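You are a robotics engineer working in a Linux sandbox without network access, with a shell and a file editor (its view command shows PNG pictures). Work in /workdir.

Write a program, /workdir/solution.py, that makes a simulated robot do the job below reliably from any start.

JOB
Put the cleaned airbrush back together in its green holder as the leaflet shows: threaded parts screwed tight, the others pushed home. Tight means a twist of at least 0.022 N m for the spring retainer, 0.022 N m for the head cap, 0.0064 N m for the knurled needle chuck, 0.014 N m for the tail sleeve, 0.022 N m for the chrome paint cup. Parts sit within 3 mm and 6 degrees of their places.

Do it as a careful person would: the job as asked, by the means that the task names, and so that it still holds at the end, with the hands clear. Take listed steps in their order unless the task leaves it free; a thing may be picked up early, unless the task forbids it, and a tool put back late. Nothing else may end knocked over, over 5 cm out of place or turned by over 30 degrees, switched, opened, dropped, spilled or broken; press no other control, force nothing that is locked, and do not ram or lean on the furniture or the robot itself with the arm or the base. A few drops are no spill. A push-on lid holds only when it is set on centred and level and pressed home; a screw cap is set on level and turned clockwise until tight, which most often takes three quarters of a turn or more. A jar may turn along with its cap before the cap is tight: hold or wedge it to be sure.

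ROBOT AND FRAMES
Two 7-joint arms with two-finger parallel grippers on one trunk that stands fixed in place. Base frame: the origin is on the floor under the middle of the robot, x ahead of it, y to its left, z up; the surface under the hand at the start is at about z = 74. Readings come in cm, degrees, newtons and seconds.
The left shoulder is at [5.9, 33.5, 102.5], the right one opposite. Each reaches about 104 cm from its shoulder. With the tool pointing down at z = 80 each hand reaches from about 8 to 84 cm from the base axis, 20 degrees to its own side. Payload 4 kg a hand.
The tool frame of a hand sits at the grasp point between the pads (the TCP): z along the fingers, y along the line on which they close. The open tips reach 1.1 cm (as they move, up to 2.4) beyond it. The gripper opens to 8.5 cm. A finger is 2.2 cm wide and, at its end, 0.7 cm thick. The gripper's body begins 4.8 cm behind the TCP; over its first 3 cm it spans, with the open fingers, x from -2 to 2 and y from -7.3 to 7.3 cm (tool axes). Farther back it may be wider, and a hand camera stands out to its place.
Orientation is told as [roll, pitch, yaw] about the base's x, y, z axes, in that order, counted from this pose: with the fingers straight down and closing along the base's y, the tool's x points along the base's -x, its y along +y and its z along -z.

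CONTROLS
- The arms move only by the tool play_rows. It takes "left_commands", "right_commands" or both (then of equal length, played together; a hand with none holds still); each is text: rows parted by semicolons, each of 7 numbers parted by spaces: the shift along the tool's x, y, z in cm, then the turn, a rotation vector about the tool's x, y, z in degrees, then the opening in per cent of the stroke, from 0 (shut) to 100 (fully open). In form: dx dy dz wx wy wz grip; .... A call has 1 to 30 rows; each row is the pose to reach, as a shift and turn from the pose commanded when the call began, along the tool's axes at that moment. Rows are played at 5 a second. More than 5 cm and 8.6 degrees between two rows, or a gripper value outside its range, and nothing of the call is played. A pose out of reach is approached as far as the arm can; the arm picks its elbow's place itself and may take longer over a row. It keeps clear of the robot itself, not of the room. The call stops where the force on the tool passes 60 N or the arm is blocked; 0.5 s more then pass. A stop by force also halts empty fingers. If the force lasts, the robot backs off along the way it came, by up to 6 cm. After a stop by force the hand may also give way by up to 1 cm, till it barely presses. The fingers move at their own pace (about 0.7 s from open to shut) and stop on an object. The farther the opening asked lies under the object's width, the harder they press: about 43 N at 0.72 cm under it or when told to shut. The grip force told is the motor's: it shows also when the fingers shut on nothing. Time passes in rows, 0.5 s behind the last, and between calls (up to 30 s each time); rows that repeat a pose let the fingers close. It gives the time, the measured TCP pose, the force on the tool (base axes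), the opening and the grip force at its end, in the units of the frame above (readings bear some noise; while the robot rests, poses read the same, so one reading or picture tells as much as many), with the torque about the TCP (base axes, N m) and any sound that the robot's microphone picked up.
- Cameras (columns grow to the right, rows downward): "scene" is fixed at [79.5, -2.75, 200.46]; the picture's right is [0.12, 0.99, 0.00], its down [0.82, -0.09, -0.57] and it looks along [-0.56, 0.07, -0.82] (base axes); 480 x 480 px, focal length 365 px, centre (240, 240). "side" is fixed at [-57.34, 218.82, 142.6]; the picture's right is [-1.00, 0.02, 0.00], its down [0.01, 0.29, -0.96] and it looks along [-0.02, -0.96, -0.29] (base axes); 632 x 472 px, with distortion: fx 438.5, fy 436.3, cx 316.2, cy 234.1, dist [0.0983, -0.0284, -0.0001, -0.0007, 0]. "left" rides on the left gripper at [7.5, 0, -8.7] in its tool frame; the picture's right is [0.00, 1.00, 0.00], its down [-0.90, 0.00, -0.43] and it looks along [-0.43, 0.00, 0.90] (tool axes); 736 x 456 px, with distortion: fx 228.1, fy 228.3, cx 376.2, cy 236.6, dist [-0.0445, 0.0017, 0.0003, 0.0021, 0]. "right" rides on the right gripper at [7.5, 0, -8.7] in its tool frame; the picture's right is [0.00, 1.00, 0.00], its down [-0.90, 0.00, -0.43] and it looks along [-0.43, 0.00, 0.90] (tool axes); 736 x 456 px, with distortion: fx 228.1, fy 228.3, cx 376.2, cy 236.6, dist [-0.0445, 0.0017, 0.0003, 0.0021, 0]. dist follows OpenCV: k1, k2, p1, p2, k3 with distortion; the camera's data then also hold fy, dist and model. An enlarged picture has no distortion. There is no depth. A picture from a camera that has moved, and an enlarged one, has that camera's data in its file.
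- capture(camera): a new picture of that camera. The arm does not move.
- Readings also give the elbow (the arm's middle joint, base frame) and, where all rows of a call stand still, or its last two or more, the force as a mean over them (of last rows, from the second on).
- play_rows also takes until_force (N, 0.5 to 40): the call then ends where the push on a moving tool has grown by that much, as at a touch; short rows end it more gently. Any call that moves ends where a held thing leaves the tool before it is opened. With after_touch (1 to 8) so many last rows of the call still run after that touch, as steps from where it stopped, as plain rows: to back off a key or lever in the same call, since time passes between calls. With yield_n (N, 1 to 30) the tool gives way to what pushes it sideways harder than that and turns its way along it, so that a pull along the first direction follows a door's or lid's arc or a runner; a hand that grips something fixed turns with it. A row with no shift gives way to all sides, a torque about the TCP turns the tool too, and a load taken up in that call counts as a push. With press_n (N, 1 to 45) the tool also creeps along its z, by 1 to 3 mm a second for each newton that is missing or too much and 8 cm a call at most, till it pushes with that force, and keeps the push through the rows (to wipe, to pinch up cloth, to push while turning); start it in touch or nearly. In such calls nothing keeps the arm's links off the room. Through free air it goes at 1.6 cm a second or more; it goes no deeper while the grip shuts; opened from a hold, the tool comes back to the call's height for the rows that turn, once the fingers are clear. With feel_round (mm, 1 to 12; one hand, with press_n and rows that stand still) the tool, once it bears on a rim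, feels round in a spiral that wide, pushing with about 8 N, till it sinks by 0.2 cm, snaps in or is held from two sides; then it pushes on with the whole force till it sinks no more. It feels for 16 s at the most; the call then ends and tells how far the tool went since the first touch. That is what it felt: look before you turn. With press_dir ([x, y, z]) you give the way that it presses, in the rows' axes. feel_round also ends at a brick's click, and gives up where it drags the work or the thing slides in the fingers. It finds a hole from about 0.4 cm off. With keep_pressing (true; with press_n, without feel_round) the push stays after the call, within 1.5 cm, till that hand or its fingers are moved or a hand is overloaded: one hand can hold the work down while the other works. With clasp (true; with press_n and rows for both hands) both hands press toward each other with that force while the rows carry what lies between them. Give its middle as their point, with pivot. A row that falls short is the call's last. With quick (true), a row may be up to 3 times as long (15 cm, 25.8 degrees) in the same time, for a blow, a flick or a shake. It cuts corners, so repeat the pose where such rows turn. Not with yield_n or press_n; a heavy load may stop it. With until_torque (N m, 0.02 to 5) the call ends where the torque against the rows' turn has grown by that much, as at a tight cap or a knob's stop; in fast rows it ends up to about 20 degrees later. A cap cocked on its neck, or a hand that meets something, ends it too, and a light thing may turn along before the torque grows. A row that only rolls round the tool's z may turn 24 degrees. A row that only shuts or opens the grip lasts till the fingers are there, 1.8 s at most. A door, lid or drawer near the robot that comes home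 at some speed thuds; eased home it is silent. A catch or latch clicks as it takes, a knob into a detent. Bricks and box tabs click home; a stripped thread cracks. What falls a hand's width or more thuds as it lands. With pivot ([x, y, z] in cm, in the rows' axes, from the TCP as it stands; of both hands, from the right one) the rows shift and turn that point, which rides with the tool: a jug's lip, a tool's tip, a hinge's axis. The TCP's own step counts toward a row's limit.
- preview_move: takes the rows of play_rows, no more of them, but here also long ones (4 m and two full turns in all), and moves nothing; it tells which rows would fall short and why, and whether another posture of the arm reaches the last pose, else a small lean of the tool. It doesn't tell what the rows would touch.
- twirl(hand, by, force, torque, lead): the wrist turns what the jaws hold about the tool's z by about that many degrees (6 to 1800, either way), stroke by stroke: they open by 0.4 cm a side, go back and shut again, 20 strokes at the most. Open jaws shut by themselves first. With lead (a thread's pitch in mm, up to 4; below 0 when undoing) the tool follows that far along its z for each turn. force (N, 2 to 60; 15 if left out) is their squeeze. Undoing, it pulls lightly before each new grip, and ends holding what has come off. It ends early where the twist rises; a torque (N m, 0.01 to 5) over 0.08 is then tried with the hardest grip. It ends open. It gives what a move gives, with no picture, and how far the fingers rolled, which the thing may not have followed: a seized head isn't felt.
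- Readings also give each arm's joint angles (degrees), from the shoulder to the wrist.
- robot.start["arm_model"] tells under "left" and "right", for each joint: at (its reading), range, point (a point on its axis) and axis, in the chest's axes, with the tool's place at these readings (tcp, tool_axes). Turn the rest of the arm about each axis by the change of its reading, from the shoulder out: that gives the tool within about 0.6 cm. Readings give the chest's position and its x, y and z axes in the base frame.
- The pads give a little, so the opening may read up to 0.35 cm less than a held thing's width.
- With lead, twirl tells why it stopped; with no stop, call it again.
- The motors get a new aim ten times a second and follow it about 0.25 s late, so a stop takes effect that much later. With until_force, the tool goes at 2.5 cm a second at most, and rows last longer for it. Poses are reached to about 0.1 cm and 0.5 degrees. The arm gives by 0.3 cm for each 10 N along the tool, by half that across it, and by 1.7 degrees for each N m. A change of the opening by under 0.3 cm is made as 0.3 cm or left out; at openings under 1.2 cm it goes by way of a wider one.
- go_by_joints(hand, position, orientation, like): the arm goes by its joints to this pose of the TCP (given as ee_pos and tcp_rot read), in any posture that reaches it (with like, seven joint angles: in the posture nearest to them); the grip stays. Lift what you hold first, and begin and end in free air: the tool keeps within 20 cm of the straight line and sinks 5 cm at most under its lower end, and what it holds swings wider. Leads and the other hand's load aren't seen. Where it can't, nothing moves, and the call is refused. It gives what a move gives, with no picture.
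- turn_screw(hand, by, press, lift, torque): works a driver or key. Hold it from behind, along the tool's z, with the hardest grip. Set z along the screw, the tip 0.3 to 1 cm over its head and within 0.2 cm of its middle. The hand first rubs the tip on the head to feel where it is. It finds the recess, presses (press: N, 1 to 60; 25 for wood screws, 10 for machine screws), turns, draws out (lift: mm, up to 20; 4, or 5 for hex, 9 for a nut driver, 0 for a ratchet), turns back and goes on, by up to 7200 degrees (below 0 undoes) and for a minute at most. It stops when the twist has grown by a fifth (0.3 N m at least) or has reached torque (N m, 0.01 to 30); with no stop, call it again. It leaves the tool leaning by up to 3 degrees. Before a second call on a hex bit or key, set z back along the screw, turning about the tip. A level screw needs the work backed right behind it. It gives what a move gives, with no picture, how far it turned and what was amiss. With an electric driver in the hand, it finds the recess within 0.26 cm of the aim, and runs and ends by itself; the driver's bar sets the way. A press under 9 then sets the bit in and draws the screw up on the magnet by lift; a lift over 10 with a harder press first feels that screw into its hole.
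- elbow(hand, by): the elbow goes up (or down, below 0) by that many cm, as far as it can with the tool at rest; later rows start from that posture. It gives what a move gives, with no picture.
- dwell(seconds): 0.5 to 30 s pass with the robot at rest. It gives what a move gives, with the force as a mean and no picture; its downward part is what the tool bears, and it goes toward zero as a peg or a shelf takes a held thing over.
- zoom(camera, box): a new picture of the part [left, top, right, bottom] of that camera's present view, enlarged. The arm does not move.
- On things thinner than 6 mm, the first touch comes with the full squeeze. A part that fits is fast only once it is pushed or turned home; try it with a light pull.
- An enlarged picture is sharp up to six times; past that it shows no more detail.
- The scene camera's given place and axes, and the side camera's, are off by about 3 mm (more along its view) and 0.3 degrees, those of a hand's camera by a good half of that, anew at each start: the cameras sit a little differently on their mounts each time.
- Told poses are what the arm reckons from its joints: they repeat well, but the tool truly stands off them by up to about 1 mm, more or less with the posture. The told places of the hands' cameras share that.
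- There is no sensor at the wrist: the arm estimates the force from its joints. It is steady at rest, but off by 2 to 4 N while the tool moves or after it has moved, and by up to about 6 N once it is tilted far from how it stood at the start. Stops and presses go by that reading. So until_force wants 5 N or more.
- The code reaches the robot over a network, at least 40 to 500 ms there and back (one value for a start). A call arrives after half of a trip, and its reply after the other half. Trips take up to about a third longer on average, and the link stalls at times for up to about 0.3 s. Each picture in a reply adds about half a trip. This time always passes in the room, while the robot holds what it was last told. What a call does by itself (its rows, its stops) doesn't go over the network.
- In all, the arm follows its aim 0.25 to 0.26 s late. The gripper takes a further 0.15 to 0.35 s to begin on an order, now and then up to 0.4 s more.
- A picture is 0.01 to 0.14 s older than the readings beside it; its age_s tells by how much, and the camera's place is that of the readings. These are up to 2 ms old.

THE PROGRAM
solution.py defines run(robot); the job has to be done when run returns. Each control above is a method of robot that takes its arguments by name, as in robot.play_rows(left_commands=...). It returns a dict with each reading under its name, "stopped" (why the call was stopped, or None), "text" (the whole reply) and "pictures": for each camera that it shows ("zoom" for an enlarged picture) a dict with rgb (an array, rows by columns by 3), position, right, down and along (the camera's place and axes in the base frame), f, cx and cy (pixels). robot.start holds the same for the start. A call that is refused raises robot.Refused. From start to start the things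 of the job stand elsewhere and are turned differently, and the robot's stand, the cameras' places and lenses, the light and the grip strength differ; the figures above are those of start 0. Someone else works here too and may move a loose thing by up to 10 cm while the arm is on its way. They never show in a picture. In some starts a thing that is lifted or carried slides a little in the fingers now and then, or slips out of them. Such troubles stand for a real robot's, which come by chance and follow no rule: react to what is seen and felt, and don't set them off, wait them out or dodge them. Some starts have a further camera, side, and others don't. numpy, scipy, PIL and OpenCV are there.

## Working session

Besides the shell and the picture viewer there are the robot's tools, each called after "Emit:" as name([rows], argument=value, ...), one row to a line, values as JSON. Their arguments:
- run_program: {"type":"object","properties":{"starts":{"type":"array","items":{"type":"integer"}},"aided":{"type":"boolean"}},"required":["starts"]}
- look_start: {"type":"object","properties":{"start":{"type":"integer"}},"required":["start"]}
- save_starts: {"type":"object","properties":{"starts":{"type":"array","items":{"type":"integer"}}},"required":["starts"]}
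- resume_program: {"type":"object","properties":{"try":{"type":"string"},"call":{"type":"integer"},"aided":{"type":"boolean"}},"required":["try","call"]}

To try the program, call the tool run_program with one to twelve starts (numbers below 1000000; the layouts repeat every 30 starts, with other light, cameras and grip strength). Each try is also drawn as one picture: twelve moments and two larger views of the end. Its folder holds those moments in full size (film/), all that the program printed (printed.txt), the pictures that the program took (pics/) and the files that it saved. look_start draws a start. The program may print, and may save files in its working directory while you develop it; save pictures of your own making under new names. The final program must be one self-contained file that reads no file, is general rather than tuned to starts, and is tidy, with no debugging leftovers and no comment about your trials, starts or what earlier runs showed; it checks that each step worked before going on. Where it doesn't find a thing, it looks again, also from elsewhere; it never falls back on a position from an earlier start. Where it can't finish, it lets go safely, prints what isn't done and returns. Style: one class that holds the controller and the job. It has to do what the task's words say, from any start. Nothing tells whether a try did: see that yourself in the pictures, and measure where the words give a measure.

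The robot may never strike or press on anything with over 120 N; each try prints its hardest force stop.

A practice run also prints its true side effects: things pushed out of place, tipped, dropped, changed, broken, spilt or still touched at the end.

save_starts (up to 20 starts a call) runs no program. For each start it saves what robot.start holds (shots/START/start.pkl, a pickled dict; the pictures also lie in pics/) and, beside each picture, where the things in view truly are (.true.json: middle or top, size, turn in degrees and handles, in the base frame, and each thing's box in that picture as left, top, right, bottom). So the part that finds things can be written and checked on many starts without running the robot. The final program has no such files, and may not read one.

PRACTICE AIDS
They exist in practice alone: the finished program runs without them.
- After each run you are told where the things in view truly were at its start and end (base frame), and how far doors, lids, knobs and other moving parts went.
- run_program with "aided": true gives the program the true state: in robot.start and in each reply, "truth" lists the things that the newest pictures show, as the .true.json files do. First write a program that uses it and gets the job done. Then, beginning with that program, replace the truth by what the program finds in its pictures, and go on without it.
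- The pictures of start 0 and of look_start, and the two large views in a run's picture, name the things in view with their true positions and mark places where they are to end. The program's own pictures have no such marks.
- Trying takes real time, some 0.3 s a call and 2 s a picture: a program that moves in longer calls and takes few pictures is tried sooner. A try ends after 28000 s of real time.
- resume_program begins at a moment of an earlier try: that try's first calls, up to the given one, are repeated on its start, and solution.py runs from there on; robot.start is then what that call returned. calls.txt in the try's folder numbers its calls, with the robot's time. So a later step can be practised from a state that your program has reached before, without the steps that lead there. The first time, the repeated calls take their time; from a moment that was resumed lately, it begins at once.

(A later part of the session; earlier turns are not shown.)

```bash
cd /workdir; cat src/10_motion.py
```

```text
class AirbrushJob:
    """The two arms, their cameras and the steps of the job."""

    def __init__(self, robot):
        self.robot = robot
        self.now = robot.start
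        self.aim = {h: self.pose(h) for h in HANDS}
        self.opening = {h: min(STROKE, self.width(h)) for h in HANDS}
        self.mount = {h: np.zeros(6) for h in HANDS}
        self.lens = {h: robot.start["pictures"][h] for h in HANDS}
        self.arm = {h: self.arm_sizes(h) for h in HANDS}
        self.snapped = False
        self.board = None
        self.table_edge = None
        self.loose = {}
        self.refuted = []
        self.holding = {h: None for h in HANDS}
        self.steadying = None
        self.barrel = None
        self.short = {}
        self.done = []

    # ------------------------------------------------------------------ readings

    def call(self, control, **arguments):
        reply = getattr(self.robot, control)(**arguments)
        if "left_ee_pos" in reply:
            self.now = reply
        self.snapped |= any(line.startswith("heard") and ("snap" in line or "click" in line) for line in reply["text"].splitlines())
        return reply

    def pose(self, hand):
        rotation = Rotation.from_euler("xyz", self.now[hand + "_tcp_rot"], degrees=True)
        return np.array(self.now[hand + "_ee_pos"], float), rotation.as_matrix() @ TOOL_DOWN

    def width(self, hand):
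        return self.now[hand + "_width"]

    def force(self, hand):
        return np.array(self.now.get(hand + "_mean force", self.now[hand + "_wrist_force"]), float)

    def held(self, hand):
        return self.holding[hand] and self.holding[hand][0]

    def hand_with(self, name):
        return next((hand for hand in HANDS if self.held(hand) == name), None)

    def held_pose(self, hand):
        return joined(self.pose(hand), self.holding[hand][1])

    def check_hold(self, hand):
        name = self.held(hand)
        if name and self.width(hand) < 0.5 * self.holding[hand][2]:
            self.holding[hand] = None
            self.loose.pop(name, None)
            raise Trouble(f"the {name} has left the fingers")

    # ------------------------------------------------------------------ postures

    def arm_sizes(self, hand):
        model = self.robot.start["arm_model"][hand]
        points = np.array(model["point"]) + self.robot.start["chest position"]
        tcp = np.array(model["tcp"]) + self.robot.start["chest position"]
        lengths = np.linalg.norm([points[3] - points[1], points[5] - points[3], tcp - points[5]], axis=1)
        tool = self.link_axes(hand, model["at"])[-1].T @ np.array(model["tool_axes"]).T
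        return dict(shoulder=points[1], lengths=lengths, range=np.array(model["range"]), tool=np.round(tool))

    @staticmethod
    def link_axes(hand, joints):
        """The axes of the upper arm, the forearm and the hand."""
        q = np.array(joints, float) * [-SIDE[hand], 1, SIDE[hand], 1, SIDE[hand], 1, SIDE[hand]]
        upper = Rotation.from_euler("ZYZ", q[:3], degrees=True).as_matrix()
        fore = upper @ turn(Y, q[3])
        return upper, fore, fore @ Rotation.from_euler("ZYZ", q[4:], degrees=True).as_matrix()

    def arm_points(self, hand, joints):
        """Elbow, wrist and TCP, and the tool's axes."""
        arm, links = self.arm[hand], self.link_axes(hand, joints)
        steps = [axes[:, 2] * length for axes, length in zip(links, arm["lengths"])]
        return arm["shoulder"] + np.cumsum(steps, axis=0), links[-1] @ arm["tool"]

    def postures(self, hand, place, axes):
        """Joint angles that reach a pose with the elbow high and the wrist bent back, each with a cost.

        With the wrist bent back, a level hand has its camera on top in the middle of the last joint's range.
        """
        arm, side = self.arm[hand], SIDE[hand]
        upper, fore, tool = arm["lengths"]
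        line = place - axes[:, 2] * tool - arm["shoulder"]
        span = np.linalg.norm(line)
        cosine = (span ** 2 - upper ** 2 - fore ** 2) / (2 * upper * fore)
        if abs(cosine) > 0.97:
            return []
        along = (span ** 2 + upper ** 2 - fore ** 2) / (2 * span)
        high = frame(line, Z)[:, 0] * np.sqrt(upper ** 2 - along ** 2)
        middle = self.board[0][1] if self.board else 0
        found = []
        for swivel in range(-60, 61, 5):
            elbow = unit(line) * along + turn(line, swivel) @ high
            x, y, z = arm["shoulder"] + elbow
            to_mast = np.hypot(x - MAST_AT, max(0, side * y))
            if z < 100 or side * (y - middle) > ELBOW_ROOM or to_mast < 13:
                continue
            first = frame(elbow, line - elbow)
            second = first @ turn(Y, np.degrees(np.arccos(cosine)))
            wrist = self.zyz(second.T @ axes @ arm["tool"].T) * [1, -1, 1] + [180, 0, 180]
            q = np.r_[self.zyz(first), np.degrees(np.arccos(cosine)), wrist]
            q = (q * [-side, 1, side, 1, side, 1, side] + 180) % 360 - 180
            margin = np.minimum(q - arm["range"][:, 0], arm["range"][:, 1] - q)
            if margin.min() > 1 and q[4] > 0:
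                cost = (swivel / 40) ** 2 + np.sum(np.maximum(0, 1 - margin / 35) ** 2) * 4 + max(0, 1 + q[5] / 25) * 2
                found.append((cost + max(0, 20 - to_mast) / 3, q))
        return found

    @staticmethod
    def zyz(m):
        return np.degrees([np.arctan2(m[1, 2], m[0, 2]), np.arccos(np.clip(m[2, 2], -1, 1)), np.arctan2(m[2, 1], -m[2, 0])])

    def joints(self, hand):
        return np.array(self.now[hand + "_joint angles"], float)

    def best_posture(self, hand, place, axes, roll=0):
        """The cheapest posture, with room to roll the tool that far either way."""
        options = [(cost + np.abs(q - self.joints(hand)).max() / 300, tuple(q))
                   for cost, q in self.postures(hand, place, axes) if abs(q[6]) + roll < 172]
        return min(options) if options else (np.inf, None)

    # -------------------------------------------------------------------- moving

    def play(self, hand, poses, opening=None, **options):
        """Plays poses given in the base frame. Tells whether a touch or twist ended them."""
        if opening is not None:
            self.opening[hand] = float(np.clip(opening, 0, STROKE))
        for first in range(0, len(poses), 30):
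            (place, axes), batch = self.aim[hand], poses[first:first + 30]
            rows = [[*(axes.T @ (p - place)), *Rotation.from_matrix(axes.T @ r).as_rotvec(degrees=True),
                     self.opening[hand] / STROKE * 100] for p, r in batch]
            text = ";".join(" ".join(f"{value:.4f}" for value in row) for row in rows)
            reply = self.call("play_rows", **{hand + "_commands": text}, **options)
            short = f"{hand} hand out of reach" in reply["text"]
            if short or reply["stopped"] or "press_n" in options:
                self.aim[hand] = self.pose(hand)
            else:
                self.aim[hand] = batch[-1]
            self.check_hold(hand)
            if short:
                raise Trouble(f"the {hand} hand can't reach its aim")
            if reply["stopped"]:
                if "as was asked" not in reply["stopped"]:
                    raise Trouble(reply["stopped"])
                return True
        return False

    def move(self, hand, place=None, axes=None, opening=None, step=3.0, swing=8.0, rest=0, **options):
        """A straight move with at most step and swing a row, then rows at rest. Faster turns would walk the elbow outward."""
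        start, start_axes = self.aim[hand]
        place = start if place is None else np.array(place, float)
        axes = start_axes if axes is None else axes
        rotation = Rotation.from_matrix(start_axes.T @ axes).as_rotvec(degrees=True)
        count = int(np.ceil(max(np.linalg.norm(place - start) / step, np.linalg.norm(rotation) / swing, 1e-6)))
        shares = list(np.arange(1, count + 1) / count) + [1.0] * rest
        poses = [(start + (place - start) * s, start_axes @ Rotation.from_rotvec(rotation * s, degrees=True).as_matrix())
                 for s in shares]
        return self.play(hand, poses, opening, **options)

    def settle(self, hand, place, axes=None, within=0.05, step=1.0):
        """Goes to a pose in free air and trims the aim till the readings agree with it."""
        place = np.array(place, float)
        axes = self.aim[hand][1] if axes is None else axes
        self.move(hand, place, axes, step=step, rest=2)
        for _ in range(5):
            at, at_axes = self.pose(hand)
            slant = Rotation.from_matrix(axes @ at_axes.T)
            if np.linalg.norm(place - at) <= within and np.degrees(slant.magnitude()) < 0.35:
                break
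            aim, aim_axes = self.aim[hand]
            self.move(hand, aim + 0.7 * (place - at), Rotation.from_rotvec(slant.as_rotvec() * 0.7).as_matrix() @ aim_axes, rest=2)

    def hop(self, hand, posture, pose=None):
        """One move by the joints into a posture. Tells whether the robot found a way."""
        points, axes = self.arm_points(hand, posture)
        place, axes = pose or (points[2], axes)
        with warnings.catch_warnings():
            warnings.simplefilter("ignore")
            angles = Rotation.from_matrix(axes @ TOOL_DOWN).as_euler("xyz", degrees=True)
        try:
            reply = self.call("go_by_joints", hand=hand, position=place.tolist(), orientation=angles.tolist(),
                              like=[float(q) for q in posture])
        except self.robot.Refused:
            return False
        self.aim[hand] = self.pose(hand) if reply["stopped"] else (place, axes)
        self.check_hold(hand)
        if reply["stopped"]:
            raise Trouble(reply["stopped"])
        return True

    def travel(self, hand, place, axes, roll=0, splits=2):
        """Goes through free air by the joints, by way of the middle where the tool would sag or stray."""
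        place = np.array(place, float)
        posture = self.best_posture(hand, place, axes, roll)[1]
        if posture is None:
            raise Trouble(f"no posture of the {hand} arm reaches {np.round(place)}")
        (start, start_axes), here = self.pose(hand), self.joints(hand)
        shares = np.linspace(0, 1, 9)[:, None]
        path = np.array([self.arm_points(hand, q)[0][2] for q in here + (posture - here) * shares])
        stray = path - start - (place - start) * shares
        halfway = (start + place) / 2, self.arm_points(hand, (here + posture) / 2)[1]
        splits *= self.best_posture(hand, *halfway)[1] is not None
        if not splits or (np.linalg.norm(stray, axis=1).max() < 12 and stray[:, 2].min() > -3):
            if self.hop(hand, posture, (place, axes)):
                return
        if splits:
            self.travel(hand, *halfway, splits=splits - 1)
            self.travel(hand, place, axes, roll, splits - 1)
        else:
            self.move(hand, place, axes)

    def bend_wrists_back(self):
        """Parts the hands, straightens each wrist high above the table and bends it the other way."""
        places = {hand: np.array([36.0, 26.0 * SIDE[hand], 104.0]) for hand in HANDS}
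        backs = {hand: np.array(self.best_posture(hand, places[hand], TOOL_DOWN)[1]) for hand in HANDS}
        ahead = {}
        for hand in sorted(HANDS, key=lambda hand: -SIDE[hand] * self.pose(hand)[0][1]):
            if self.joints(hand)[5] > 0:
                ahead[hand] = backs[hand] * [1, 1, 1, 1, 1, -1, 1] - [0, 0, 0, 0, 180, 0, 180]
                ahead[hand][6] = np.clip((ahead[hand][6] + 180) % 360 - 180, -165, 165)
                self.hop(hand, ahead[hand])
        for hand in HANDS:
            if hand in ahead:
                self.hop(hand, np.r_[ahead[hand][:5], 25, ahead[hand][6]])
                self.hop(hand, np.r_[backs[hand][:5], -25, backs[hand][6]])
            if not self.hop(hand, backs[hand], (places[hand], TOOL_DOWN)):
                raise Trouble(f"the {hand} wrist can't be bent back")

    def clear_height(self, hand, axes):
        """The TCP's height for travelling: the higher, the more the tool points down."""
        return CLEAR_HEIGHT - axes[2, 2] * (7 if self.held(hand) == "needle" else 1)

    def in_reach(self, hand, place, axes):
        """This place, or one a little further out where the arm can't fold far enough."""
        options = [place + ahead * X for ahead in range(8)]
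        return next((option for option in options if self.best_posture(hand, option - 0.5 * X, axes)[1]), place)

    def over(self, hand, place, axes):
        return self.in_reach(hand, np.r_[place[:2], max(place[2], self.clear_height(hand, axes))], axes)

    def rise(self, hand):
        place, axes = self.aim[hand]
        if place[2] < self.clear_height(hand, axes) - 0.5:
            self.move(hand, self.over(hand, place, axes), step=2.0)

    def reach(self, hand, place, axes, roll=0):
        """Goes up, over everything, and down to a pose."""
        self.rise(hand)
        above = self.over(hand, place, axes)
        self.travel(hand, above, axes, roll)
        if np.any(above != place):
            self.move(hand, place, axes, step=2.0)

    def shift(self, hand, by, **options):
        return self.move(hand, self.aim[hand][0] + by, **options)

    def set_opening(self, hand, opening):
        self.move(hand, opening=opening)

    # ------------------------------------------------------------------- cameras

    def mounted(self, hand, place, axes, mount=None):
        """A hand camera's told place and axes, corrected for how it sits on its mount."""
        mount = self.mount[hand] if mount is None else mount
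        return place + axes @ mount[:3], axes @ Rotation.from_rotvec(mount[3:], degrees=True).as_matrix()

    def as_view(self, hand, picture):
        told = np.array(picture["position"], float), frame(picture["along"], picture["right"])
        place, axes = self.mounted(hand, *told)
        hiding = [piece for h in HANDS for piece in placed(fingers(self.width(h)), *self.pose(h))]
        return dict(rgb=picture["rgb"], place=place, axes=axes, told=told, dist=picture.get("dist"),
                    hand=hand, hiding=hiding, tools={h: self.pose(h) for h in HANDS}, edges={},
                    focal=np.array([picture["f"], picture.get("fy", picture["f"])]),
                    centre=np.array([picture["cx"], picture["cy"]]))

    @staticmethod
    def project(view, points):
        local = (np.asarray(points, float) - view["place"]) @ view["axes"]
        flat = local[..., :2] / np.maximum(local[..., 2:], 1e-3)
        if view["dist"] is not None:
            k1, k2, p1, p2, k3 = view["dist"]
            x, y = flat[..., 0], flat[..., 1]
            r2 = x * x + y * y
            radial = 1 + r2 * (k1 + r2 * (k2 + r2 * k3))
            flat = np.stack([x * radial + 2 * p1 * x * y + p2 * (r2 + 2 * x * x),
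                             y * radial + p1 * (r2 + 2 * y * y) + 2 * p2 * x * y], axis=-1)
        return flat * view["focal"] + view["centre"]

    def look(self, hand, point=None, times=6.0):
        """A picture of a hand's camera: the whole, or enlarged around a point."""
        if point is None:
            return self.as_view(hand, self.call("capture", camera=hand)["pictures"][hand])
        place, axes = self.pose(hand)
        lens = dict(self.lens[hand], position=place + axes @ CAMERA_AT,
                    right=axes @ CAMERA_AXES[:, 0], along=axes @ CAMERA_AXES[:, 2])
        size = np.array(lens["rgb"].shape[1::-1])
        half = size / times / 2
        middle = np.clip(self.project(self.as_view(hand, lens), point), half, size - half)
        box = [int(round(value)) for value in (*(middle - half), *(middle + half))]
        return self.as_view(hand, self.call("zoom", camera=hand, box=box)["pictures"]["zoom"])
```

```bash
cd /workdir; cat src/40_handling.py
```

```text
    # ------------------------------------------------------------------ handling
    # A grip is a pose of the tool together with the width that the fingers meet there.

    def obstacles(self, hand, without):
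        other = OTHER[hand]
        near = self.steadying == other or self.held(other) == without
        hand_there = placed(fingers(self.width(other)) + HAND_BODY, *self.pose(other)) if near else []
        return skin(self.scenery(without) + hand_there, 0.4)

    def room(self, obstacles, place, axes, opening):
        """How far a hand at this pose stays from things, from what they stand on and from the leaflet."""
        local = (obstacles - place) @ axes
        gaps = [np.linalg.norm(np.maximum(np.abs(local - piece["at"]) - piece["half"], 0), axis=1).min()
                for piece in fingers(opening) + HAND_BODY]
        corners = place + BODY_CORNERS @ axes.T
        u, _, height = self.board_place(corners).T
        return min(*gaps, (corners[:, 2] - self.ground(corners)).min(), (LEAFLET_FOOT + LEAFLET_LEAN * height - u).min())

    @staticmethod
    def opening_for(width):
        return min(STROKE, max(1.5, width + 1.1))

    def best_grip(self, hands, name, grips, then=lambda hand, place, axes: 0):
        """The hand and the grip with the most room and the easiest postures; then gives the cost of what follows."""
        options = []
        for hand in hands:
            obstacles = self.obstacles(hand, name)
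            for grip in grips:
                place, axes, width = grip
                room = min(self.room(obstacles, place - axes[:, 2] * back, axes, self.opening_for(width)) for back in (0, 2, 4))
                if room > 0.15:
                    cost = self.best_posture(hand, place, axes)[0] + self.best_posture(hand, self.over(hand, place, axes), axes)[0]
                    cost += 6 * max(0, 1.2 - room) + (1 + axes[2, 2]) * 10
                    if cost < np.inf:
                        options.append((cost + then(hand, place, axes), hand, grip))
        cost, hand, grip = min(options, key=lambda option: option[0], default=(np.inf, None, None))
        return (hand, grip) if cost < np.inf else (None, None)

    def stands_up(self, name):
        return angle_between(self.loose[name][1][:, 2], Z) < 45

    def grips_from_behind(self, name, height):
        at, axes = self.loose[name]
        back, width = axes[:, 2], girth(name, height + 0.15, height + 5)
        return [(at + back * (height + tip_reach(width)), turn(back, spin) @ frame(-back, -X), width) for spin in range(0, 360, 15)]

    def grips_across(self, name, reach):
        """Grips from above on a part that lies, with the pads reaching that far from its leading end."""
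        at, axes = self.loose[name]
        back, width = axes[:, 2], girth(name, reach - 2.2, reach)
        end = at + back * reach
        if back[2] < -0.85:
            return [(end - back * tip_reach(width), turn(back, spin) @ frame(back, -X), width) for spin in range(0, 360, 15)]
        side, grips = unit(np.cross(Z, back)), []
        for lean in (0, -15, 15, -30, 30):
            z = turn(side, lean) @ -Z
            x = frame(z, back)[:, 0]
            tip = end - 1.1 * x + 0.9 * z
            corners = tip + lattice(np.array([1.1 * x, (self.opening_for(width) / 2 + 0.7) * side]), (1, 1))
            tip += z * max(0, (self.ground(corners) - 0.15 + min(0.2, width / 5) - corners[:, 2]).max()) / z[2]
            if abs(z @ back) < 0.65 and (tip - end + 0.3 * back) @ z > min(0.35, 0.45 * width):
                grips += [(tip - z * tip_reach(width), frame(z, sign * x), width) for sign in (1, -1)]
        return grips

    def look_round(self, hand, point, swing=38, times=6):
        """Two pictures of a point, with the hand rolled to either side."""
        axes, views = self.aim[hand][1], []
        rolled = SIDE[hand] * self.joints(hand)[6]
        middle = np.clip(rolled, swing - 160, 160 - swing) - rolled
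        for roll in (middle - swing, middle + swing):
            self.move(hand, axes=axes @ turn(Z, roll), rest=2)
            views.append(self.look(hand, point, times))
        self.move(hand, axes=axes)
        return views

    def locate(self, name, views, near=None, closely=False):
        """Renews a thing's pose from close views (the needle's near a point); it counts as lost if they don't show it."""
        at, axes = self.loose[name]
        views = self.among(views, at, self.scenery(name))
        if name in ("holder", "barrel"):
            shifts, turns = [X, Y, 0.35 * Z], [4 * Z]
        elif self.on_stand(name):
            shifts, turns = [0.8 * X, 0.8 * Y, 0.35 * Z], []
        else:
            shifts, turns = [0.8 * X, 0.8 * Y, 0.6 * Z], across(axes[:, 2], 14)
            views = self.without_borders(views)
        tool = views[0]["tools"][views[0]["hand"]][1]
        if closely:
            shifts, turns = 0.3 * tool.T[:2], []
        if name == "needle":
            views = [dict(view, near=(near, 3.0)) for view in views]
            shifts, turns = (shifts[1:] if closely else across(axes[:, 2], 0.8)), np.array(turns) / 5
        at, axes, score = self.fit(views, self.model(name), at, axes, shifts, turns)
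        if score < CLEAR[name] * (0.7 if closely else 1):
            self.give_up_place(name, f"the {name} is not where it was")
        if name in PARTS and angle_between(axes[:, 2], Z) < 5:
            at, axes = at + (axes[:, 2] - Z) * length_of(name) / 2, UPRIGHT
        self.loose[name] = at, axes

    def close_in(self, hand, name, grip, grips):
        """Looks at a thing from two sides, puts the open fingers round it and looks again. Gives the grip's width."""
        place, axes, width = grip
        tips = place + axes[:, 2] * tip_reach(width)
        outside = skin(placed(self.model(name), *self.loose[name]))
        hover = place - axes[:, 2] * (((tips - outside) @ axes[:, 2]).max() + 2.0)
        self.reach(hand, hover - axes[:, 2] * 5 * (axes[2, 2] > -0.5), axes)
        self.move(hand, hover, opening=self.opening_for(width), step=1.5)
        middle = tips if name == "needle" else (outside.min(axis=0) + outside.max(axis=0)) / 2
        times = 6 if name in PARTS else 3
        self.locate(name, self.look_round(hand, middle, times=times), tips)

        def renewed():
            return min(grips(), key=lambda option: np.linalg.norm(option[1] - axes), default=grip)

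        place, axes, width = renewed()
        self.move(hand, place + axes[:, 2] * ((hover - place) @ axes[:, 2]), axes, rest=1)
        if self.move(hand, place, step=0.5, until_force=12):
            del self.loose[name]
            raise Trouble(f"the fingers meet something at the {name}")
        self.settle(hand, place, within=0.1)
        self.locate(name, [self.look(hand, middle, times)], tips, closely=True)
        place, axes, width = renewed()
        self.settle(hand, place, axes)
        if width < 0.5 and axes[2, 2] < -0.8 and not self.stands_up(name) and not self.hand_with(name):
            self.shift(hand, -0.5 * Z, step=0.04, until_force=5)
            self.shift(hand, 0.05 * Z, rest=1)
        return width

    def squeeze(self, hand, name, width):
        self.move(hand, opening=0, rest=2)
        found = self.width(hand)
        if not 0.8 * width - 0.03 < found < width + 0.15:
            self.set_opening(hand, self.opening_for(width))
            raise (Trouble if found > 0.05 else Missed)(f"the fingers meet {found:.2f} cm on the {name}, not {width:.2f}")

    def grasp(self, hand, name, grip, grips):
        self.release_barrel(hand)
        self.squeeze(hand, name, self.close_in(hand, name, grip, grips))
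        at, axes = within(self.pose(hand), self.loose.pop(name))
        self.holding[hand] = name, (at * [1, name == "barrel", 1], axes), self.width(hand)

    def lift(self, hand, height, step=0.3):
        self.shift(hand, height * Z, step=step, rest=1)

    def let_go(self, hand, back):
        """Opens the fingers and draws the hand back along itself."""
        self.set_opening(hand, self.opening_for(self.width(hand)))
        self.holding[hand] = None
        self.shift(hand, -back * self.aim[hand][1][:, 2], step=0.8)

    def swing_to(self, hand, place, degrees=0.0):
        """Carries a thing level to a place, turning it about the upright by that much."""
        start, axes = self.aim[hand]
        count = int(max(np.linalg.norm(place - start) / 1.2, abs(degrees) / 6)) + 1
        shares = np.arange(1, count + 1) / count
        self.play(hand, [(start + (place - start) * share, turn(Z, degrees * share) @ axes) for share in shares])

    def moved_to(self, name, pose, spot, degrees=0.0):
        """A thing's pose once it is turned that far about the upright and rests with its middle at a spot of the board."""
        axes = turn(Z, degrees) @ pose[1]
        points = skin(MODELS[name]) @ axes.T
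        middle = (points.min(axis=0) + points.max(axis=0)) / 2
        return self.on_board(*spot) - [*middle[:2], points[:, 2].min()], axes

    def free_spots(self, name, spots):
        others = self.board_place(skin(self.scenery(name)))[:, :2]
        return [spot for spot in spots if np.linalg.norm(others - spot, axis=1).min() > 4.5]

    def carry(self, name, grips, spots, degrees=lambda axes: 0.0):
        """Moves a thing to the first of these spots that one hand reaches; degrees gives its turn from its axes."""
        for spot in spots:
            def then(hand, place, axes):
                pose = self.loose[name]
                end = joined(self.moved_to(name, pose, spot, degrees(pose[1])), within(pose, (place, axes)))
                return self.best_posture(hand, *end)[0] + abs(heading(end[1][:, 0]) - heading(axes[:, 0])) / 60

            hand, grip = self.best_grip([hand for hand in HANDS if not self.held(hand)], name, grips(), then)
            if hand:
                break
        else:
            self.give_up_place(name, f"no hand can move the {name}")
        self.step_aside(OTHER[hand])
        self.grasp(hand, name, grip, grips)
        self.put_down(hand, spot, degrees(self.held_pose(hand)[1]))

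    def put_down(self, hand, spot, degrees=0.0):
        """Takes what a hand holds across the board and then along it, just clear of things, and sets it down."""
        name, (start, axes), pose = self.held(hand), self.aim[hand], self.held_pose(hand)
        goal = self.moved_to(name, pose, spot, degrees)
        end, end_axes = joined(goal, undone(self.holding[hand][1]))
        turning = heading(end_axes[:, 0]) - heading(axes[:, 0]) if degrees else 0
        corner = self.on_board(self.board_place(end)[0], self.board_place(start)[1])[:2]
        path = np.r_[np.linspace(start[:2], corner, 20), np.linspace(corner, end[:2], 20)]
        others = skin(self.scenery(name))
        near = spatial.distance.cdist(others[:, :2], path).min(axis=1) < np.where(name == "holder", 4.3, 5.5)
        near |= np.linalg.norm(others[:, :2] - corner, axis=1) < 7.2
        height = max(start[2], end[2] + others[near, 2].max(initial=BOARD_TOP) - BOARD_TOP + 1.0)
        self.lift(hand, height - start[2])
        self.swing_to(hand, np.r_[corner, height])
        self.swing_to(hand, np.r_[corner, height], turning)
        self.swing_to(hand, np.r_[end[:2], height])
        self.move(hand, end + 0.6 * Z, step=0.6, rest=1)
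        self.move(hand, end - 0.3 * Z, step=0.1, until_force=7)
        self.loose[name] = np.r_[self.held_pose(hand)[0][:2], goal[0][2]], goal[1]
        self.let_go(hand, 7 if name == "holder" else 4)

    def put_elsewhere(self, name, spots):
        def grips():
            if self.stands_up(name):
                return self.grips_from_behind(name, GRIPS[name][0])
            return self.grips_across(name, 3.6 if name == "cup" else GRIPS[name][1])

        self.carry(name, grips, self.free_spots(name, spots))

    @staticmethod
    def passing_height(name, held, width):
        """How near to a part's leading end other fingers come while these hold it by its front."""
        pad = lattice(np.array([1.1 * X, 2 * Z]), (11, 20)) + (tip_reach(width) - 2) * Z
        local = (pad - held[0]) @ held[1]
        covered = local[np.hypot(local[:, 0], local[:, 1]) < 1.15, 2].max()
        return max(FIRST_NEEDLE_GRIP if name == "needle" else GRIPS[name][0], covered + 0.1)

    def passing(self, giver, name, held, width):
        """The best way to hold a part out for the other hand: its cost and the giver's pose."""
        taker, options = OTHER[giver], []
        back, height = SIDE[taker] * Y, self.passing_height(name, held, width)
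        obstacles, level = skin(self.scenery(name), 0.4), frame(-back, Z)
        for u, above in ((-2, 15), (5, 15), (-2, 20)):
            at = self.on_board(u, 0, above)
            take = at + back * (height + 2.4)
            if min(self.room(obstacles, take + back * step, level, 3) for step in (0, 8)) < 2.2:
                continue
            for roll in range(0, 360, 30):
                give = joined((at, turn(back, roll) @ frame(back, Z)), undone(held))
                if give[1][2, 2] > 0.1 or (cost := self.best_posture(giver, *give)[0]) == np.inf:
                    continue
                body = skin(placed(HAND_BODY, *give), 0.4)
                rooms = [self.room(body, take + back * step, level @ turn(Z, swing), 3) for step, swing in ((0, 0), (2.5, -40), (2.5, 40))]
                if min(*rooms, self.room(obstacles, *give, 3)) > 1.0:
                    options.append((cost + self.best_posture(taker, take, level, 40)[0] + above / 4 + 10 * height, give))
        return min(options, key=lambda option: option[0], default=(np.inf, None))

    def hand_over(self, giver):
        """Holds a part out by its front, and the other hand takes it from behind."""
        taker, name = OTHER[giver], self.held(giver)
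        cost, give = self.passing(giver, *self.holding[giver])
        if cost == np.inf:
            raise Trouble(f"the hands can't pass the {name}")
        self.step_aside(taker)
        self.reach(giver, *give)
        self.loose[name] = self.held_pose(giver)
        height = self.passing_height(*self.holding[giver])

        def grips():
            place, axes, width = self.grips_from_behind(name, height)[0]
            return [(place, frame(axes[:, 2], Z), width)]

        self.grasp(taker, name, grips()[0], grips)
        self.let_go(giver, 4)
        self.shift(taker, 4 * SIDE[taker] * Y, step=1.0)
        self.step_aside(giver)

    def pick_up(self, name, hands):
        """Lifts a part: from behind with one of these hands if it stands, else by its front with the other one."""
        if self.stands_up(name):
            pickers = hands

            def grips():
                return self.grips_from_behind(name, FIRST_NEEDLE_GRIP if name == "needle" else GRIPS[name][0])
        else:
            pickers = [OTHER[hand] for hand in hands]

            def grips():
                return self.grips_across(name, GRIPS[name][1])

        def then(hand, place, axes):
            held = within((place, axes), self.loose[name])
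            return 0 if abs(held[1][2, 2]) > 0.9 else self.passing(hand, name, held, grips()[0][2])[0]

        hand, grip = self.best_grip(pickers, name, grips(), then)
        if not hand:
            self.put_elsewhere(name, SPARE_PLACES)
            raise Trouble(f"the {name} had to be moved first")
        other = OTHER[hand]
        if self.steadying != other or not self.on_stand(name) or np.linalg.norm((self.aim[other][0] - grip[0])[:2]) < 22:
            self.step_aside(other)
        self.grasp(hand, name, grip, grips)
        self.lift(hand, 5.5 if name == "needle" else 2.0, 0.25)
        return hand

    def take(self, name, hands):
        """Gets a part into one of these hands, held from behind. Gives that hand."""
        hand = self.hand_with(name) or self.pick_up(name, hands)
        if self.holding[hand][1][1][2, 2] < -0.8:
            return hand
        self.hand_over(hand)
        return OTHER[hand]
```

```bash
cd /workdir; cat src/50_holder.py src/70_job.py
```

```text
    # ------------------------------------------------------ the holder and barrel

    def clear_the_way(self):
        """Sets the cup and its lid aside if they lie where the holder or the hands have to go."""
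        for name in ("cup", "lid"):
            if name not in self.loose:
                continue
            at, axes = self.loose[name]
            u, v, _ = self.board_place(at + axes[:, 2] * length_of(name) / 2)
            to_stands = min(np.hypot(u - place[0], v - place[1]) for place, *_ in STANDS.values())
            if u < -3.0 or abs(v) < 10 or to_stands < 4.5:
                self.put_elsewhere(name, PARKING)

    def move_holder(self, spot, front):
        """Carries the holder by its socket to a spot of the board, till it stands there with its front that way."""
        def degrees(axes):
            return (heading(front) - heading(axes[:, 1]) + 180) % 360 - 180

        def grips():
            at, axes = self.loose["holder"]
            return [(at + axes @ [0, 0.3, 6.2], frame(-Z, sign * axes[:, 1]), 2.0) for sign in (1, -1)]

        at, axes = self.loose["holder"]
        if np.linalg.norm(at - self.on_board(*spot)) > 1.8 or abs(degrees(axes)) > 3:
            self.carry("holder", grips, [spot], degrees)

    def grips_on_barrel(self, leans):
        """Grips on the ends of the lying barrel, with the hand leaning over its top."""
        at, axes = self.loose["barrel"]
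        grips = []
        for lean in np.radians(leans):
            z = -np.cos(lean) * Z - np.sin(lean) * axes[:, 2]
            x = frame(z, -axes[:, 2])[:, 0]
            tip = at + 0.8 * axes[:, 1] + 0.4 * z + x * 1.2 * np.sin(lean)
            grips += [(tip - z * tip_reach(7.6), frame(z, sign * x), 7.6) for sign in (1, -1)]
        return grips

    def barrel_seat(self, above=0.0):
        return joined(self.loose["holder"], ((BARREL_HEIGHT + above) * Z, UPRIGHT))

    def take_barrel(self):
        """Turns the holder to suit the nearer hand, which then takes the lying barrel by its ends."""
        at, axes = self.loose["barrel"]
        hand = "left" if at[1] > 0 else "right"
        loading, other = LOADING_PLACES[::-1 if np.linalg.norm(at - self.on_board(*LOADING_PLACES[0])) < 9.5 else 1]
        self.move_holder(loading, -X * SIDE[hand] * np.sign(axes[2, 0]))

        def grips():
            return self.grips_on_barrel([40, 35, 30, 25])

        def then(hand, place, axes):
            end = joined(self.barrel_seat(), within(self.loose["barrel"], (place, axes)))
            room = self.room(self.obstacles(hand, "barrel"), *end, 7.6)
            return self.best_posture(hand, *end)[0] + 20 * (1 + end[1][2, 2]) + (np.inf if room < 0.2 else 0)

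        grip = self.best_grip([hand], "barrel", grips(), then)[1]
        if not grip:
            self.carry("barrel", lambda: self.grips_on_barrel([0]), [other], lambda axes: -heading(axes[:, 2]))
            raise Trouble("the barrel had to be turned first")
        self.step_aside(OTHER[hand], 24)
        self.grasp(hand, "barrel", grip, grips)
        self.lift(hand, 2.0)
        return hand

    def seat_barrel(self):
        """Turns the barrel's stem down and lowers it into the holder's socket."""
        hand = self.hand_with("barrel") or self.take_barrel()

        def tool(above):
            return joined(self.barrel_seat(above), undone(self.holding[hand][1]))

        def views():
            at = self.barrel_seat()[0]
            return [self.look(hand, at + Z, 2.5), self.look(OTHER[hand], at, 5)]

        self.step_aside(OTHER[hand], 24)
        self.reach(hand, *tool(7))
        self.move(hand, *tool(4), step=0.8, rest=2)
        seen, carried = views(), placed(BARREL, *self.held_pose(hand), False)
        self.locate("holder", self.among(seen, self.barrel_seat()[0], carried))
        holder = placed(HOLDER, *self.loose["holder"])
        seen = [self.agreeing(view, holder, carried) for view in seen]
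        self.measure_held(hand, self.among(seen, self.barrel_seat()[0], holder), [0.9 * X, 0.9 * Z], [20 * Y])
        self.settle(hand, *tool(2.2), step=0.5)
        self.shift(hand, -0.2 * Z, step=0.1, rest=1)
        self.shift(hand, -2.3 * Z, step=0.1, until_force=6)
        if self.held_pose(hand)[0][2] > self.barrel_seat(0.6)[0][2]:
            raise Trouble("the barrel doesn't go into the holder")
        self.let_go(hand, 4)
        at, axes = self.barrel_seat()
        seen = [self.agreeing(view, holder, placed(BARREL, at, axes, False)) for view in views()]
        found, found_axes, score = self.fit(self.among(seen, at, holder), BARREL, at, axes, 0.5 * axes.T, 6 * axes.T[:2])
        if score < 0.7 * CLEAR["barrel"] or found[2] > at[2] + 0.35:
            raise Trouble("the barrel doesn't sit in the holder")
        self.barrel = found, found_axes

    def steady_barrel(self, hand):
        """Holds the barrel from above, with the camera looking at the end where the other hand works."""
        if self.steadying == hand:
            return

        def grips():
            at, axes = self.loose["holder"]
            return [(at + axes @ [0, 0.5, BARREL_HEIGHT + 1.85], frame(-Z, -SIDE[hand] * axes[:, 1]), 1.3)]

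        self.squeeze(hand, "barrel", self.close_in(hand, "holder", grips()[0], grips))
        self.steadying = hand
        axes = self.pose(hand)[1]
        self.barrel = self.barrel_seat()[0], frame(Z, np.cross(-SIDE[hand] * axes[:, 0], Z))

    def release_barrel(self, hand):
        if self.steadying == hand:
            self.steadying = None
            self.let_go(hand, 5)

    def watch(self, hand, name):
        """Brings a hand's camera to where it sees an upright seat from the side."""
        self.release_barrel(hand)
        at, axes = self.loose["holder"]
        way = SIDE[hand] * axes[:, 1]
        place, tool = at + axes @ SEATS[name][0] * [1, 1, 0] + 10.5 * way + 10.3 * Z, frame(-way, Z)
        self.reach(hand, self.in_reach(hand, place + 4 * way, tool), tool)
        self.locate("holder", [self.look(hand, at + 5 * Z, 4)])
        self.barrel = self.barrel_seat()
        self.move(hand, self.in_reach(hand, place, tool), step=2.0, rest=1)

    # ------------------------------------------------------------------- the job

    def get_ready(self):
        self.bend_wrists_back()
        self.find_board()
        self.calibrate_cameras()

    def set_up(self):
        """Finds what is missing, puts the barrel into the holder and brings that to where the hands work."""
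        missing = [name for name in MODELS if name not in self.loose and name not in self.short and not self.hand_with(name)
                   and not (name == "barrel" and self.barrel)]
        if missing:
            self.find(*missing)
        self.clear_the_way()
        if not self.barrel:
            self.seat_barrel()
        if "tail" not in self.done and "cup" not in self.short:
            self.move_holder(WORK_PLACE, turn(Z, WORK_SKEW) @ self.board[1][:, 1])

    def back_off(self, hand, keep):
        """Draws a hand back from its work. It keeps what it carries if that is asked and it is still there."""
        name = self.held(hand)
        self.loose.pop(name, None)
        if name == "holder":
            self.loose[name] = self.held_pose(hand)
        if name in self.short or name == "holder" or (not name and self.opening[hand] == 0):
            self.let_go(hand, 0)
        place, axes = self.aim[hand]
        if place[2] < self.clear_height(hand, axes) - 1:
            self.shift(hand, 5 * (Z if name == "barrel" else -axes[:, 2]), step=0.5)
        self.rise(hand)
        if self.held(hand) and not keep:
            spots = self.free_spots(name, LOADING_PLACES if name == "barrel" else SPARE_PLACES)
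            self.step_aside(OTHER[hand])
            self.reach(hand, self.on_board(*(spots + SPARE_PLACES)[0], 19), TOOL_DOWN)
            self.put_down(hand, (spots + SPARE_PLACES)[0])
            del self.loose[name]

    def recover(self, keep):
        for hand in sorted(HANDS, key=lambda hand: hand == self.steadying):
            try:
                self.release_barrel(hand)
                self.back_off(hand, keep)
            except Trouble as trouble:
                print(f"While backing off: {trouble}.")

    def attempt(self, *steps):
        """Takes these steps; after a trouble it backs off and begins them again, every third time with empty hands."""
        for count in range(1, ATTEMPTS + 1):
            try:
                for step in steps:
                    step()
                return
            except Trouble as trouble:
                print(f"Trouble: {trouble}.")
                self.recover(keep=count % 3 > 0 and count < ATTEMPTS)
        raise Trouble("no attempts are left")

    def work(self):
        try:
            if not self.board:
                self.attempt(self.get_ready)
            for name in SEATS:
                if name not in self.done:
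                    self.attempt(self.set_up, lambda: self.fit_part(name))
                    self.done.append(name)
            print("The airbrush is together in its holder.")
        except Trouble:
            left = ["barrel"] * (not self.barrel) + [name for name in SEATS if name not in self.done]
            print(f"Not fitted: {', '.join(left)}.")
        self.recover(keep=False)
```

```bash
cd /workdir; cat src/60_parts.py
```

```text
    # ------------------------------------------------------------ fitting a part

    def agreeing(self, view, model, hiding=()):
        """The view, shifted so that it shows a model just where that is taken to be."""
        middle = view["near"][0] if "near" in view else np.mean([piece["at"] for piece in model], axis=0)
        seen = dict(view, hiding=view["hiding"] + list(hiding))
        at, _, score = self.fit([seen], placed(model, -middle), middle, UPRIGHT, across(middle - view["place"], 0.55))
        if score < 0.25:
            raise Trouble("a camera doesn't show the airbrush clearly")
        return dict(view, place=view["place"] + middle - at)

    def measure_held(self, hand, views, shifts, turns):
        """Renews how a thing sits in the fingers."""
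        name, pose, width = self.holding[hand]
        local = []
        for view in views:
            back = undone(view["tools"][hand])
            place, axes = joined(back, (view["place"], view["axes"]))
            local.append({key: value for key, value in view.items() if key != "near"}
                         | dict(place=place, axes=axes, hiding=placed(view["hiding"], *back)))
        fits = [self.fit(local, MODELS[name], *pose, share * np.array(shifts), share * np.array(turns)) for share in (0.25, 1)]
        at, axes, score = max(fits, key=lambda found: found[2])
        if name in PARTS and np.radians(angle_between(axes[:, 2], -Z)) * length_of(name) < 0.08:
            at, axes, _ = self.fit(local, MODELS[name], at, frame(-Z, X), np.eye(3) * 0.15)
        if score < 0.7 * CLEAR[name]:
            raise Trouble(f"the {name} doesn't show in the fingers")
        self.holding[hand] = name, (at, axes), width

    def seat_pose(self, name, short=0.0):
        return joined(self.barrel, self.seat(name, short))

    def working_axes(self, hand, name):
        out = self.seat_pose(name)[1][:, 2]
        return frame(-out, Z if out[2] < 0.5 else turn(Z, 15 * SIDE[hand]) @ self.barrel[1][:, 1] * SIDE[hand])

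    def tool_for(self, hand, name, short, roll=0.0):
        """The pose of the tool that holds a part in line with its seat, that far short of it, and the wrist off the table."""
        at, axes = self.holding[hand][1]
        lead = np.maximum(-axes[:, 2], [-0.05 if SEATS[name][1][1] else -1, -1, -1])
        tool = self.working_axes(hand, name) @ turn(Z, roll) @ frame(lead, X).T
        return self.seat_pose(name, short)[0] - tool @ at, tool

    def held_short(self, hand, name):
        at, axes = self.seat_pose(name)
        return (self.held_pose(hand)[0] - at) @ axes[:, 2]

    def approach_seat(self, hand, place, axes):
        back = -axes[:, 2]
        level = back[2] < 0.5
        self.reach(hand, place + (3 * back + 2 * Z) * level, axes, 45)
        self.move(hand, place, step=1.2)

    def sight(self, hand, name, poses, point):
        """Looks at a part at a point by its seat, from these poses of its hand and with the other hand's camera.

        The first camera renews the barrel's place, and the other one is brought to agree. Gives the views of both.
        """
        other, own, watched, parts = OTHER[hand], [], [], []
        mouth = self.seat(name, SEATS[name][2])[0]
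        mark = self.barrel[0] + self.barrel[1] @ np.maximum(mouth, TUBE_END)

        def view(camera, at):
            picture = self.look(camera, at, 4.5 if camera == self.steadying else 6)
            return self.among([picture], mark, placed(HOLDER, *self.loose["holder"]))[0]

        for pose in poses:
            self.move(hand, *pose, rest=2)
            parts.append(placed(PARTS[name], *(self.held_pose(hand) if self.held(hand) else self.seat_pose(name, self.short[name])), False))
            own.append(view(hand, (point + mark) / 2))
            watched.append(view(other, point))
        rest = self.airbrush(without=name)
        at, axes, score = self.fit([dict(seen, near=(mark, 3.6), hiding=seen["hiding"] + part) for seen, part in zip(own, parts)],
                                   rest, *self.barrel, np.eye(3) * 0.5)
        if score < 0.25:
            raise Trouble(f"the seat of the {name} doesn't show")
        self.barrel, rest = (at, axes), placed(rest, at, axes)
        inward = 0.8 * self.seat_pose(name)[1][:, 2]
        place = self.agreeing(dict(view(other, mark - inward), near=(mark, 3.6)), rest, parts[-1])["place"]
        return self.among(own, mark, rest), self.among([dict(seen, place=place) for seen in watched], mark, rest)

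    def line_up(self, hand, name):
        """Holds a part before its seat and measures both."""
        short = SEATS[name][2] + (1.3 if name == "needle" else 2.0)
        self.approach_seat(hand, *self.tool_for(hand, name, short))
        poses = [self.tool_for(hand, name, short, roll) for roll in (-38, 38)]
        own, watched = self.sight(hand, name, poses, self.seat_pose(name, short + (2.0 if name == "needle" else -0.3))[0])
        self.measure_held(hand, own[:1] + watched, [0.7 * X, 0.15 * Y, 0.8 * Z], [min(14, 60 / length_of(name)) * Y])

    def creep(self, hand, name, goal, limit, free):
        """Moves a part in, step by step, till it is only that short or pushes that hard. Gives its push."""
        out = self.seat_pose(name)[1][:, 2]
        push = (self.force(hand) - free) @ out
        sliding = True
        while push < limit and (ahead := self.held_short(hand, name) - goal) > 0.04:
            if sliding and push < 2 and 0.5 < ahead < SEATS[name][2] - goal - 0.3:
                sliding = not self.shift(hand, -out * (ahead - 0.15), step=0.08, until_force=5)
            self.shift(hand, -out * min(0.25 if sliding else 0.15, ahead + 0.03, 0.06 + (limit - push) * 0.035), step=0.1, rest=2)
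            push = (self.force(hand) - free) @ out
            if "leant on" in self.now["text"]:
                raise Trouble(f"the {hand} arm touches something")
        return push

    def nearest_in_this_grip(self, hand, name):
        """How short of its seat a part stands when the finger tips reach the barrel."""
        return GRIPS[name][0] - 0.12 - (self.holding[hand][1][0][2] - tip_reach(self.width(hand)))

    def wring(self, hand):
        place, axes = self.aim[hand]
        self.play(hand, [(place, axes @ turn(Z, roll)) for roll in (8, 8, 0, -8, -8, 0) * 3 + (0, 0)])

    def slide_in(self, hand, name, goal, free):
        """Moves a part in with a light push, wringing it where it drags. Tells whether it gets as far as the goal."""
        shorts = []
        while self.creep(hand, name, goal, 7.5 if shorts else 5, free) >= 5 and self.held_short(hand, name) > goal + 0.06:
            shorts.append(self.held_short(hand, name))
            if len(shorts) > 3 and shorts[-3] - shorts[-1] < 0.06:
                return False
            self.wring(hand)
        return True

    def enter(self, hand, name):
        """Brings a part to the mouth of its seat and works it in. Gives the force that the hand reads in free air."""
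        self.settle(hand, *self.tool_for(hand, name, SEATS[name][2] + 0.55), within=0.035, step=0.5)
        self.shift(hand, -0.25 * self.seat_pose(name)[1][:, 2], step=0.1, rest=3)
        free = self.force(hand)
        self.work_in(hand, name, free)
        return free

    def work_in(self, hand, name, free):
        """Slides a part in most of the way; where it catches on a rim, tries a little to each side."""
        goal = max(0.3, self.nearest_in_this_grip(hand, name) + 0.2)
        out, line = self.seat_pose(name)[1][:, 2], self.aim[hand][0]
        sides = across(out)
        tries = [(radius * np.array([np.cos(t), np.sin(t)])) @ sides for radius, count in ((0.09, 6), (0.18, 10))
                 for t in np.arange(count) * 2 * np.pi / count]
        for offset in tries:
            if self.slide_in(hand, name, goal, free) or self.held_short(hand, name) < goal + 0.12:
                self.short[name] = self.held_short(hand, name)
                return
            place = self.aim[hand][0] + 0.65 * out
            self.move(hand, place, step=0.2)
            self.move(hand, line + out * ((place - line) @ out) + offset, rest=2)
        self.move(hand, *self.tool_for(hand, name, SEATS[name][2] + 1.5), step=0.3)
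        self.short.pop(name, None)
        raise Trouble(f"the {name} doesn't go in")

    def push_home(self, hand, name, free, hardest):
        """Pushes a part till it snaps in, wringing it a little as the push grows. The barrel yields to the push."""
        nearest = self.nearest_in_this_grip(hand, name)
        if nearest > 0.25:
            self.creep(hand, name, nearest + 0.2, 12, free)
        elif name == "spring":
            self.creep(hand, name, 0.0, 4, free)
        else:
            for limit in range(9, hardest + 1, 3):
                push = self.creep(hand, name, -0.1 - 0.02 * limit, limit, free)
                if not self.snapped:
                    self.wring(hand)
                if self.snapped:
                    break
            self.shift(hand, -self.aim[hand][1][:, 2] * 0.03 * push, rest=1)

    def screw_tight(self, hand, name, free):
        """Turns a part in strokes of the fingers till its twist has twice risen to what it needs."""
        self.creep(hand, name, 0.0, 4, free)
        axes, stops = self.working_axes(hand, name), 0
        self.holding[hand] = None
        self.move(hand, self.pose(hand)[0], opening=self.width(hand) + 0.8)
        for _ in range(28):
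            self.move(hand, axes=axes @ turn(Z, -40))
            text = self.call("twirl", hand=hand, by=80, force=12, torque=TWISTS[name], lead=0.7)["text"]
            self.aim[hand], self.opening[hand] = self.pose(hand), self.width(hand)
            stops = stops + 1 if "twist at the wrist rose" in text else 0
            if stops == 2:
                break
        self.move(hand, axes=axes)
        return stops == 2

    def behind(self, hand, name, roll=0.0):
        """The pose of the tool with its tips a little behind a part that is on the barrel."""
        return self.seat_pose(name, self.short[name] + length_of(name) + 3.6)[0], self.working_axes(hand, name) @ turn(Z, roll)

    def measure_short(self, hand, name):
        """Measures how far a part stands short of its seat; it counts as lost if it isn't there."""
        self.short[name] = max(self.short[name], 0.2)
        point = self.seat_pose(name, self.short[name] + max(length_of(name) - 1.5, min(length_of(name), 1.0)))[0]
        own, watched = self.sight(hand, name, [self.behind(hand, name, roll) for roll in (-30, 30)], point)
        at, axes = self.seat_pose(name, self.short[name] + 0.2)
        views = [dict(view, near=(point, 3.0)) for view in own[:1] + watched[:1]]
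        found, _, score = self.fit(views, PARTS[name], at, axes, [0.55 * axes[:, 2], *across(axes[:, 2], 0.1)])
        short = (found - self.seat_pose(name)[0]) @ axes[:, 2]
        if score < (0.52 if name == "nozzle" else 0.27):
            del self.short[name]
            raise Trouble(f"the {name} isn't on the barrel")
        self.short[name] = max(-0.1, short)

    def grip_again(self, hand, name):
        """Takes a part that is on the barrel by its usual grip."""
        at, axes = self.seat_pose(name, self.short[name])
        width = girth(name, GRIPS[name][0] + 0.15, 20)
        place, tool = at + axes[:, 2] * (GRIPS[name][0] + tip_reach(width)), self.working_axes(hand, name)
        self.set_opening(hand, self.opening_for(width))
        self.settle(hand, place, tool, step=0.5)
        free = self.force(hand)
        try:
            self.squeeze(hand, name, width)
        except Missed:
            del self.short[name]
            raise
        self.holding[hand] = name, within(self.pose(hand), (at, axes)), self.width(hand)
        return free

    def fit_part(self, name):
        out = SEATS[name][1]
        hands = HANDS if out[2] else ["left" if out[1] > 0 else "right"]
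        hand = hands[-1] if name in self.short else self.take(name, hands)
        self.rise(hand)
        if np.linalg.norm((self.aim[hand][0] - self.barrel_seat()[0])[:2]) < 22 and self.steadying != OTHER[hand]:
            self.step_aside(hand, 34 if hand == "left" else 10)
        if out[2]:
            self.watch(OTHER[hand], name)
        else:
            self.steady_barrel(OTHER[hand])
        if name in self.short:
            self.approach_seat(hand, *self.behind(hand, name))
            if self.short[name] < 1.5:
                self.measure_short(hand, name)
        else:
            self.line_up(hand, name)
            self.snapped = False
            free = self.enter(hand, name)
        for hardest in (18, 24, 30, 36, 45):
            if not self.held(hand):
                free = self.grip_again(hand, name)
                if self.short[name] > 1.0:
                    self.work_in(hand, name, free)
            if name in TWISTS:
                tight = self.screw_tight(hand, name, free)
            else:
                self.push_home(hand, name, free, hardest)
            self.short[name] = max(0.0, self.held_short(hand, name)) if self.held(hand) else 0.0
            self.let_go(hand, (self.aim[hand][0] - self.behind(hand, name)[0]) @ self.aim[hand][1][:, 2])
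            if self.short[name] < 1.5:
                self.measure_short(hand, name)
            fast = tight if name in TWISTS else self.snapped or name == "spring"
            if fast and self.short[name] < (0.75 if name in ("spring", "needle") else 0.45):
                self.short[name] = 0.0
                self.move(hand, self.aim[hand][0] - 3 * self.aim[hand][1][:, 2], self.working_axes(hand, name), step=1.5)
                return
        raise Trouble(f"the {name} doesn't go home")
```

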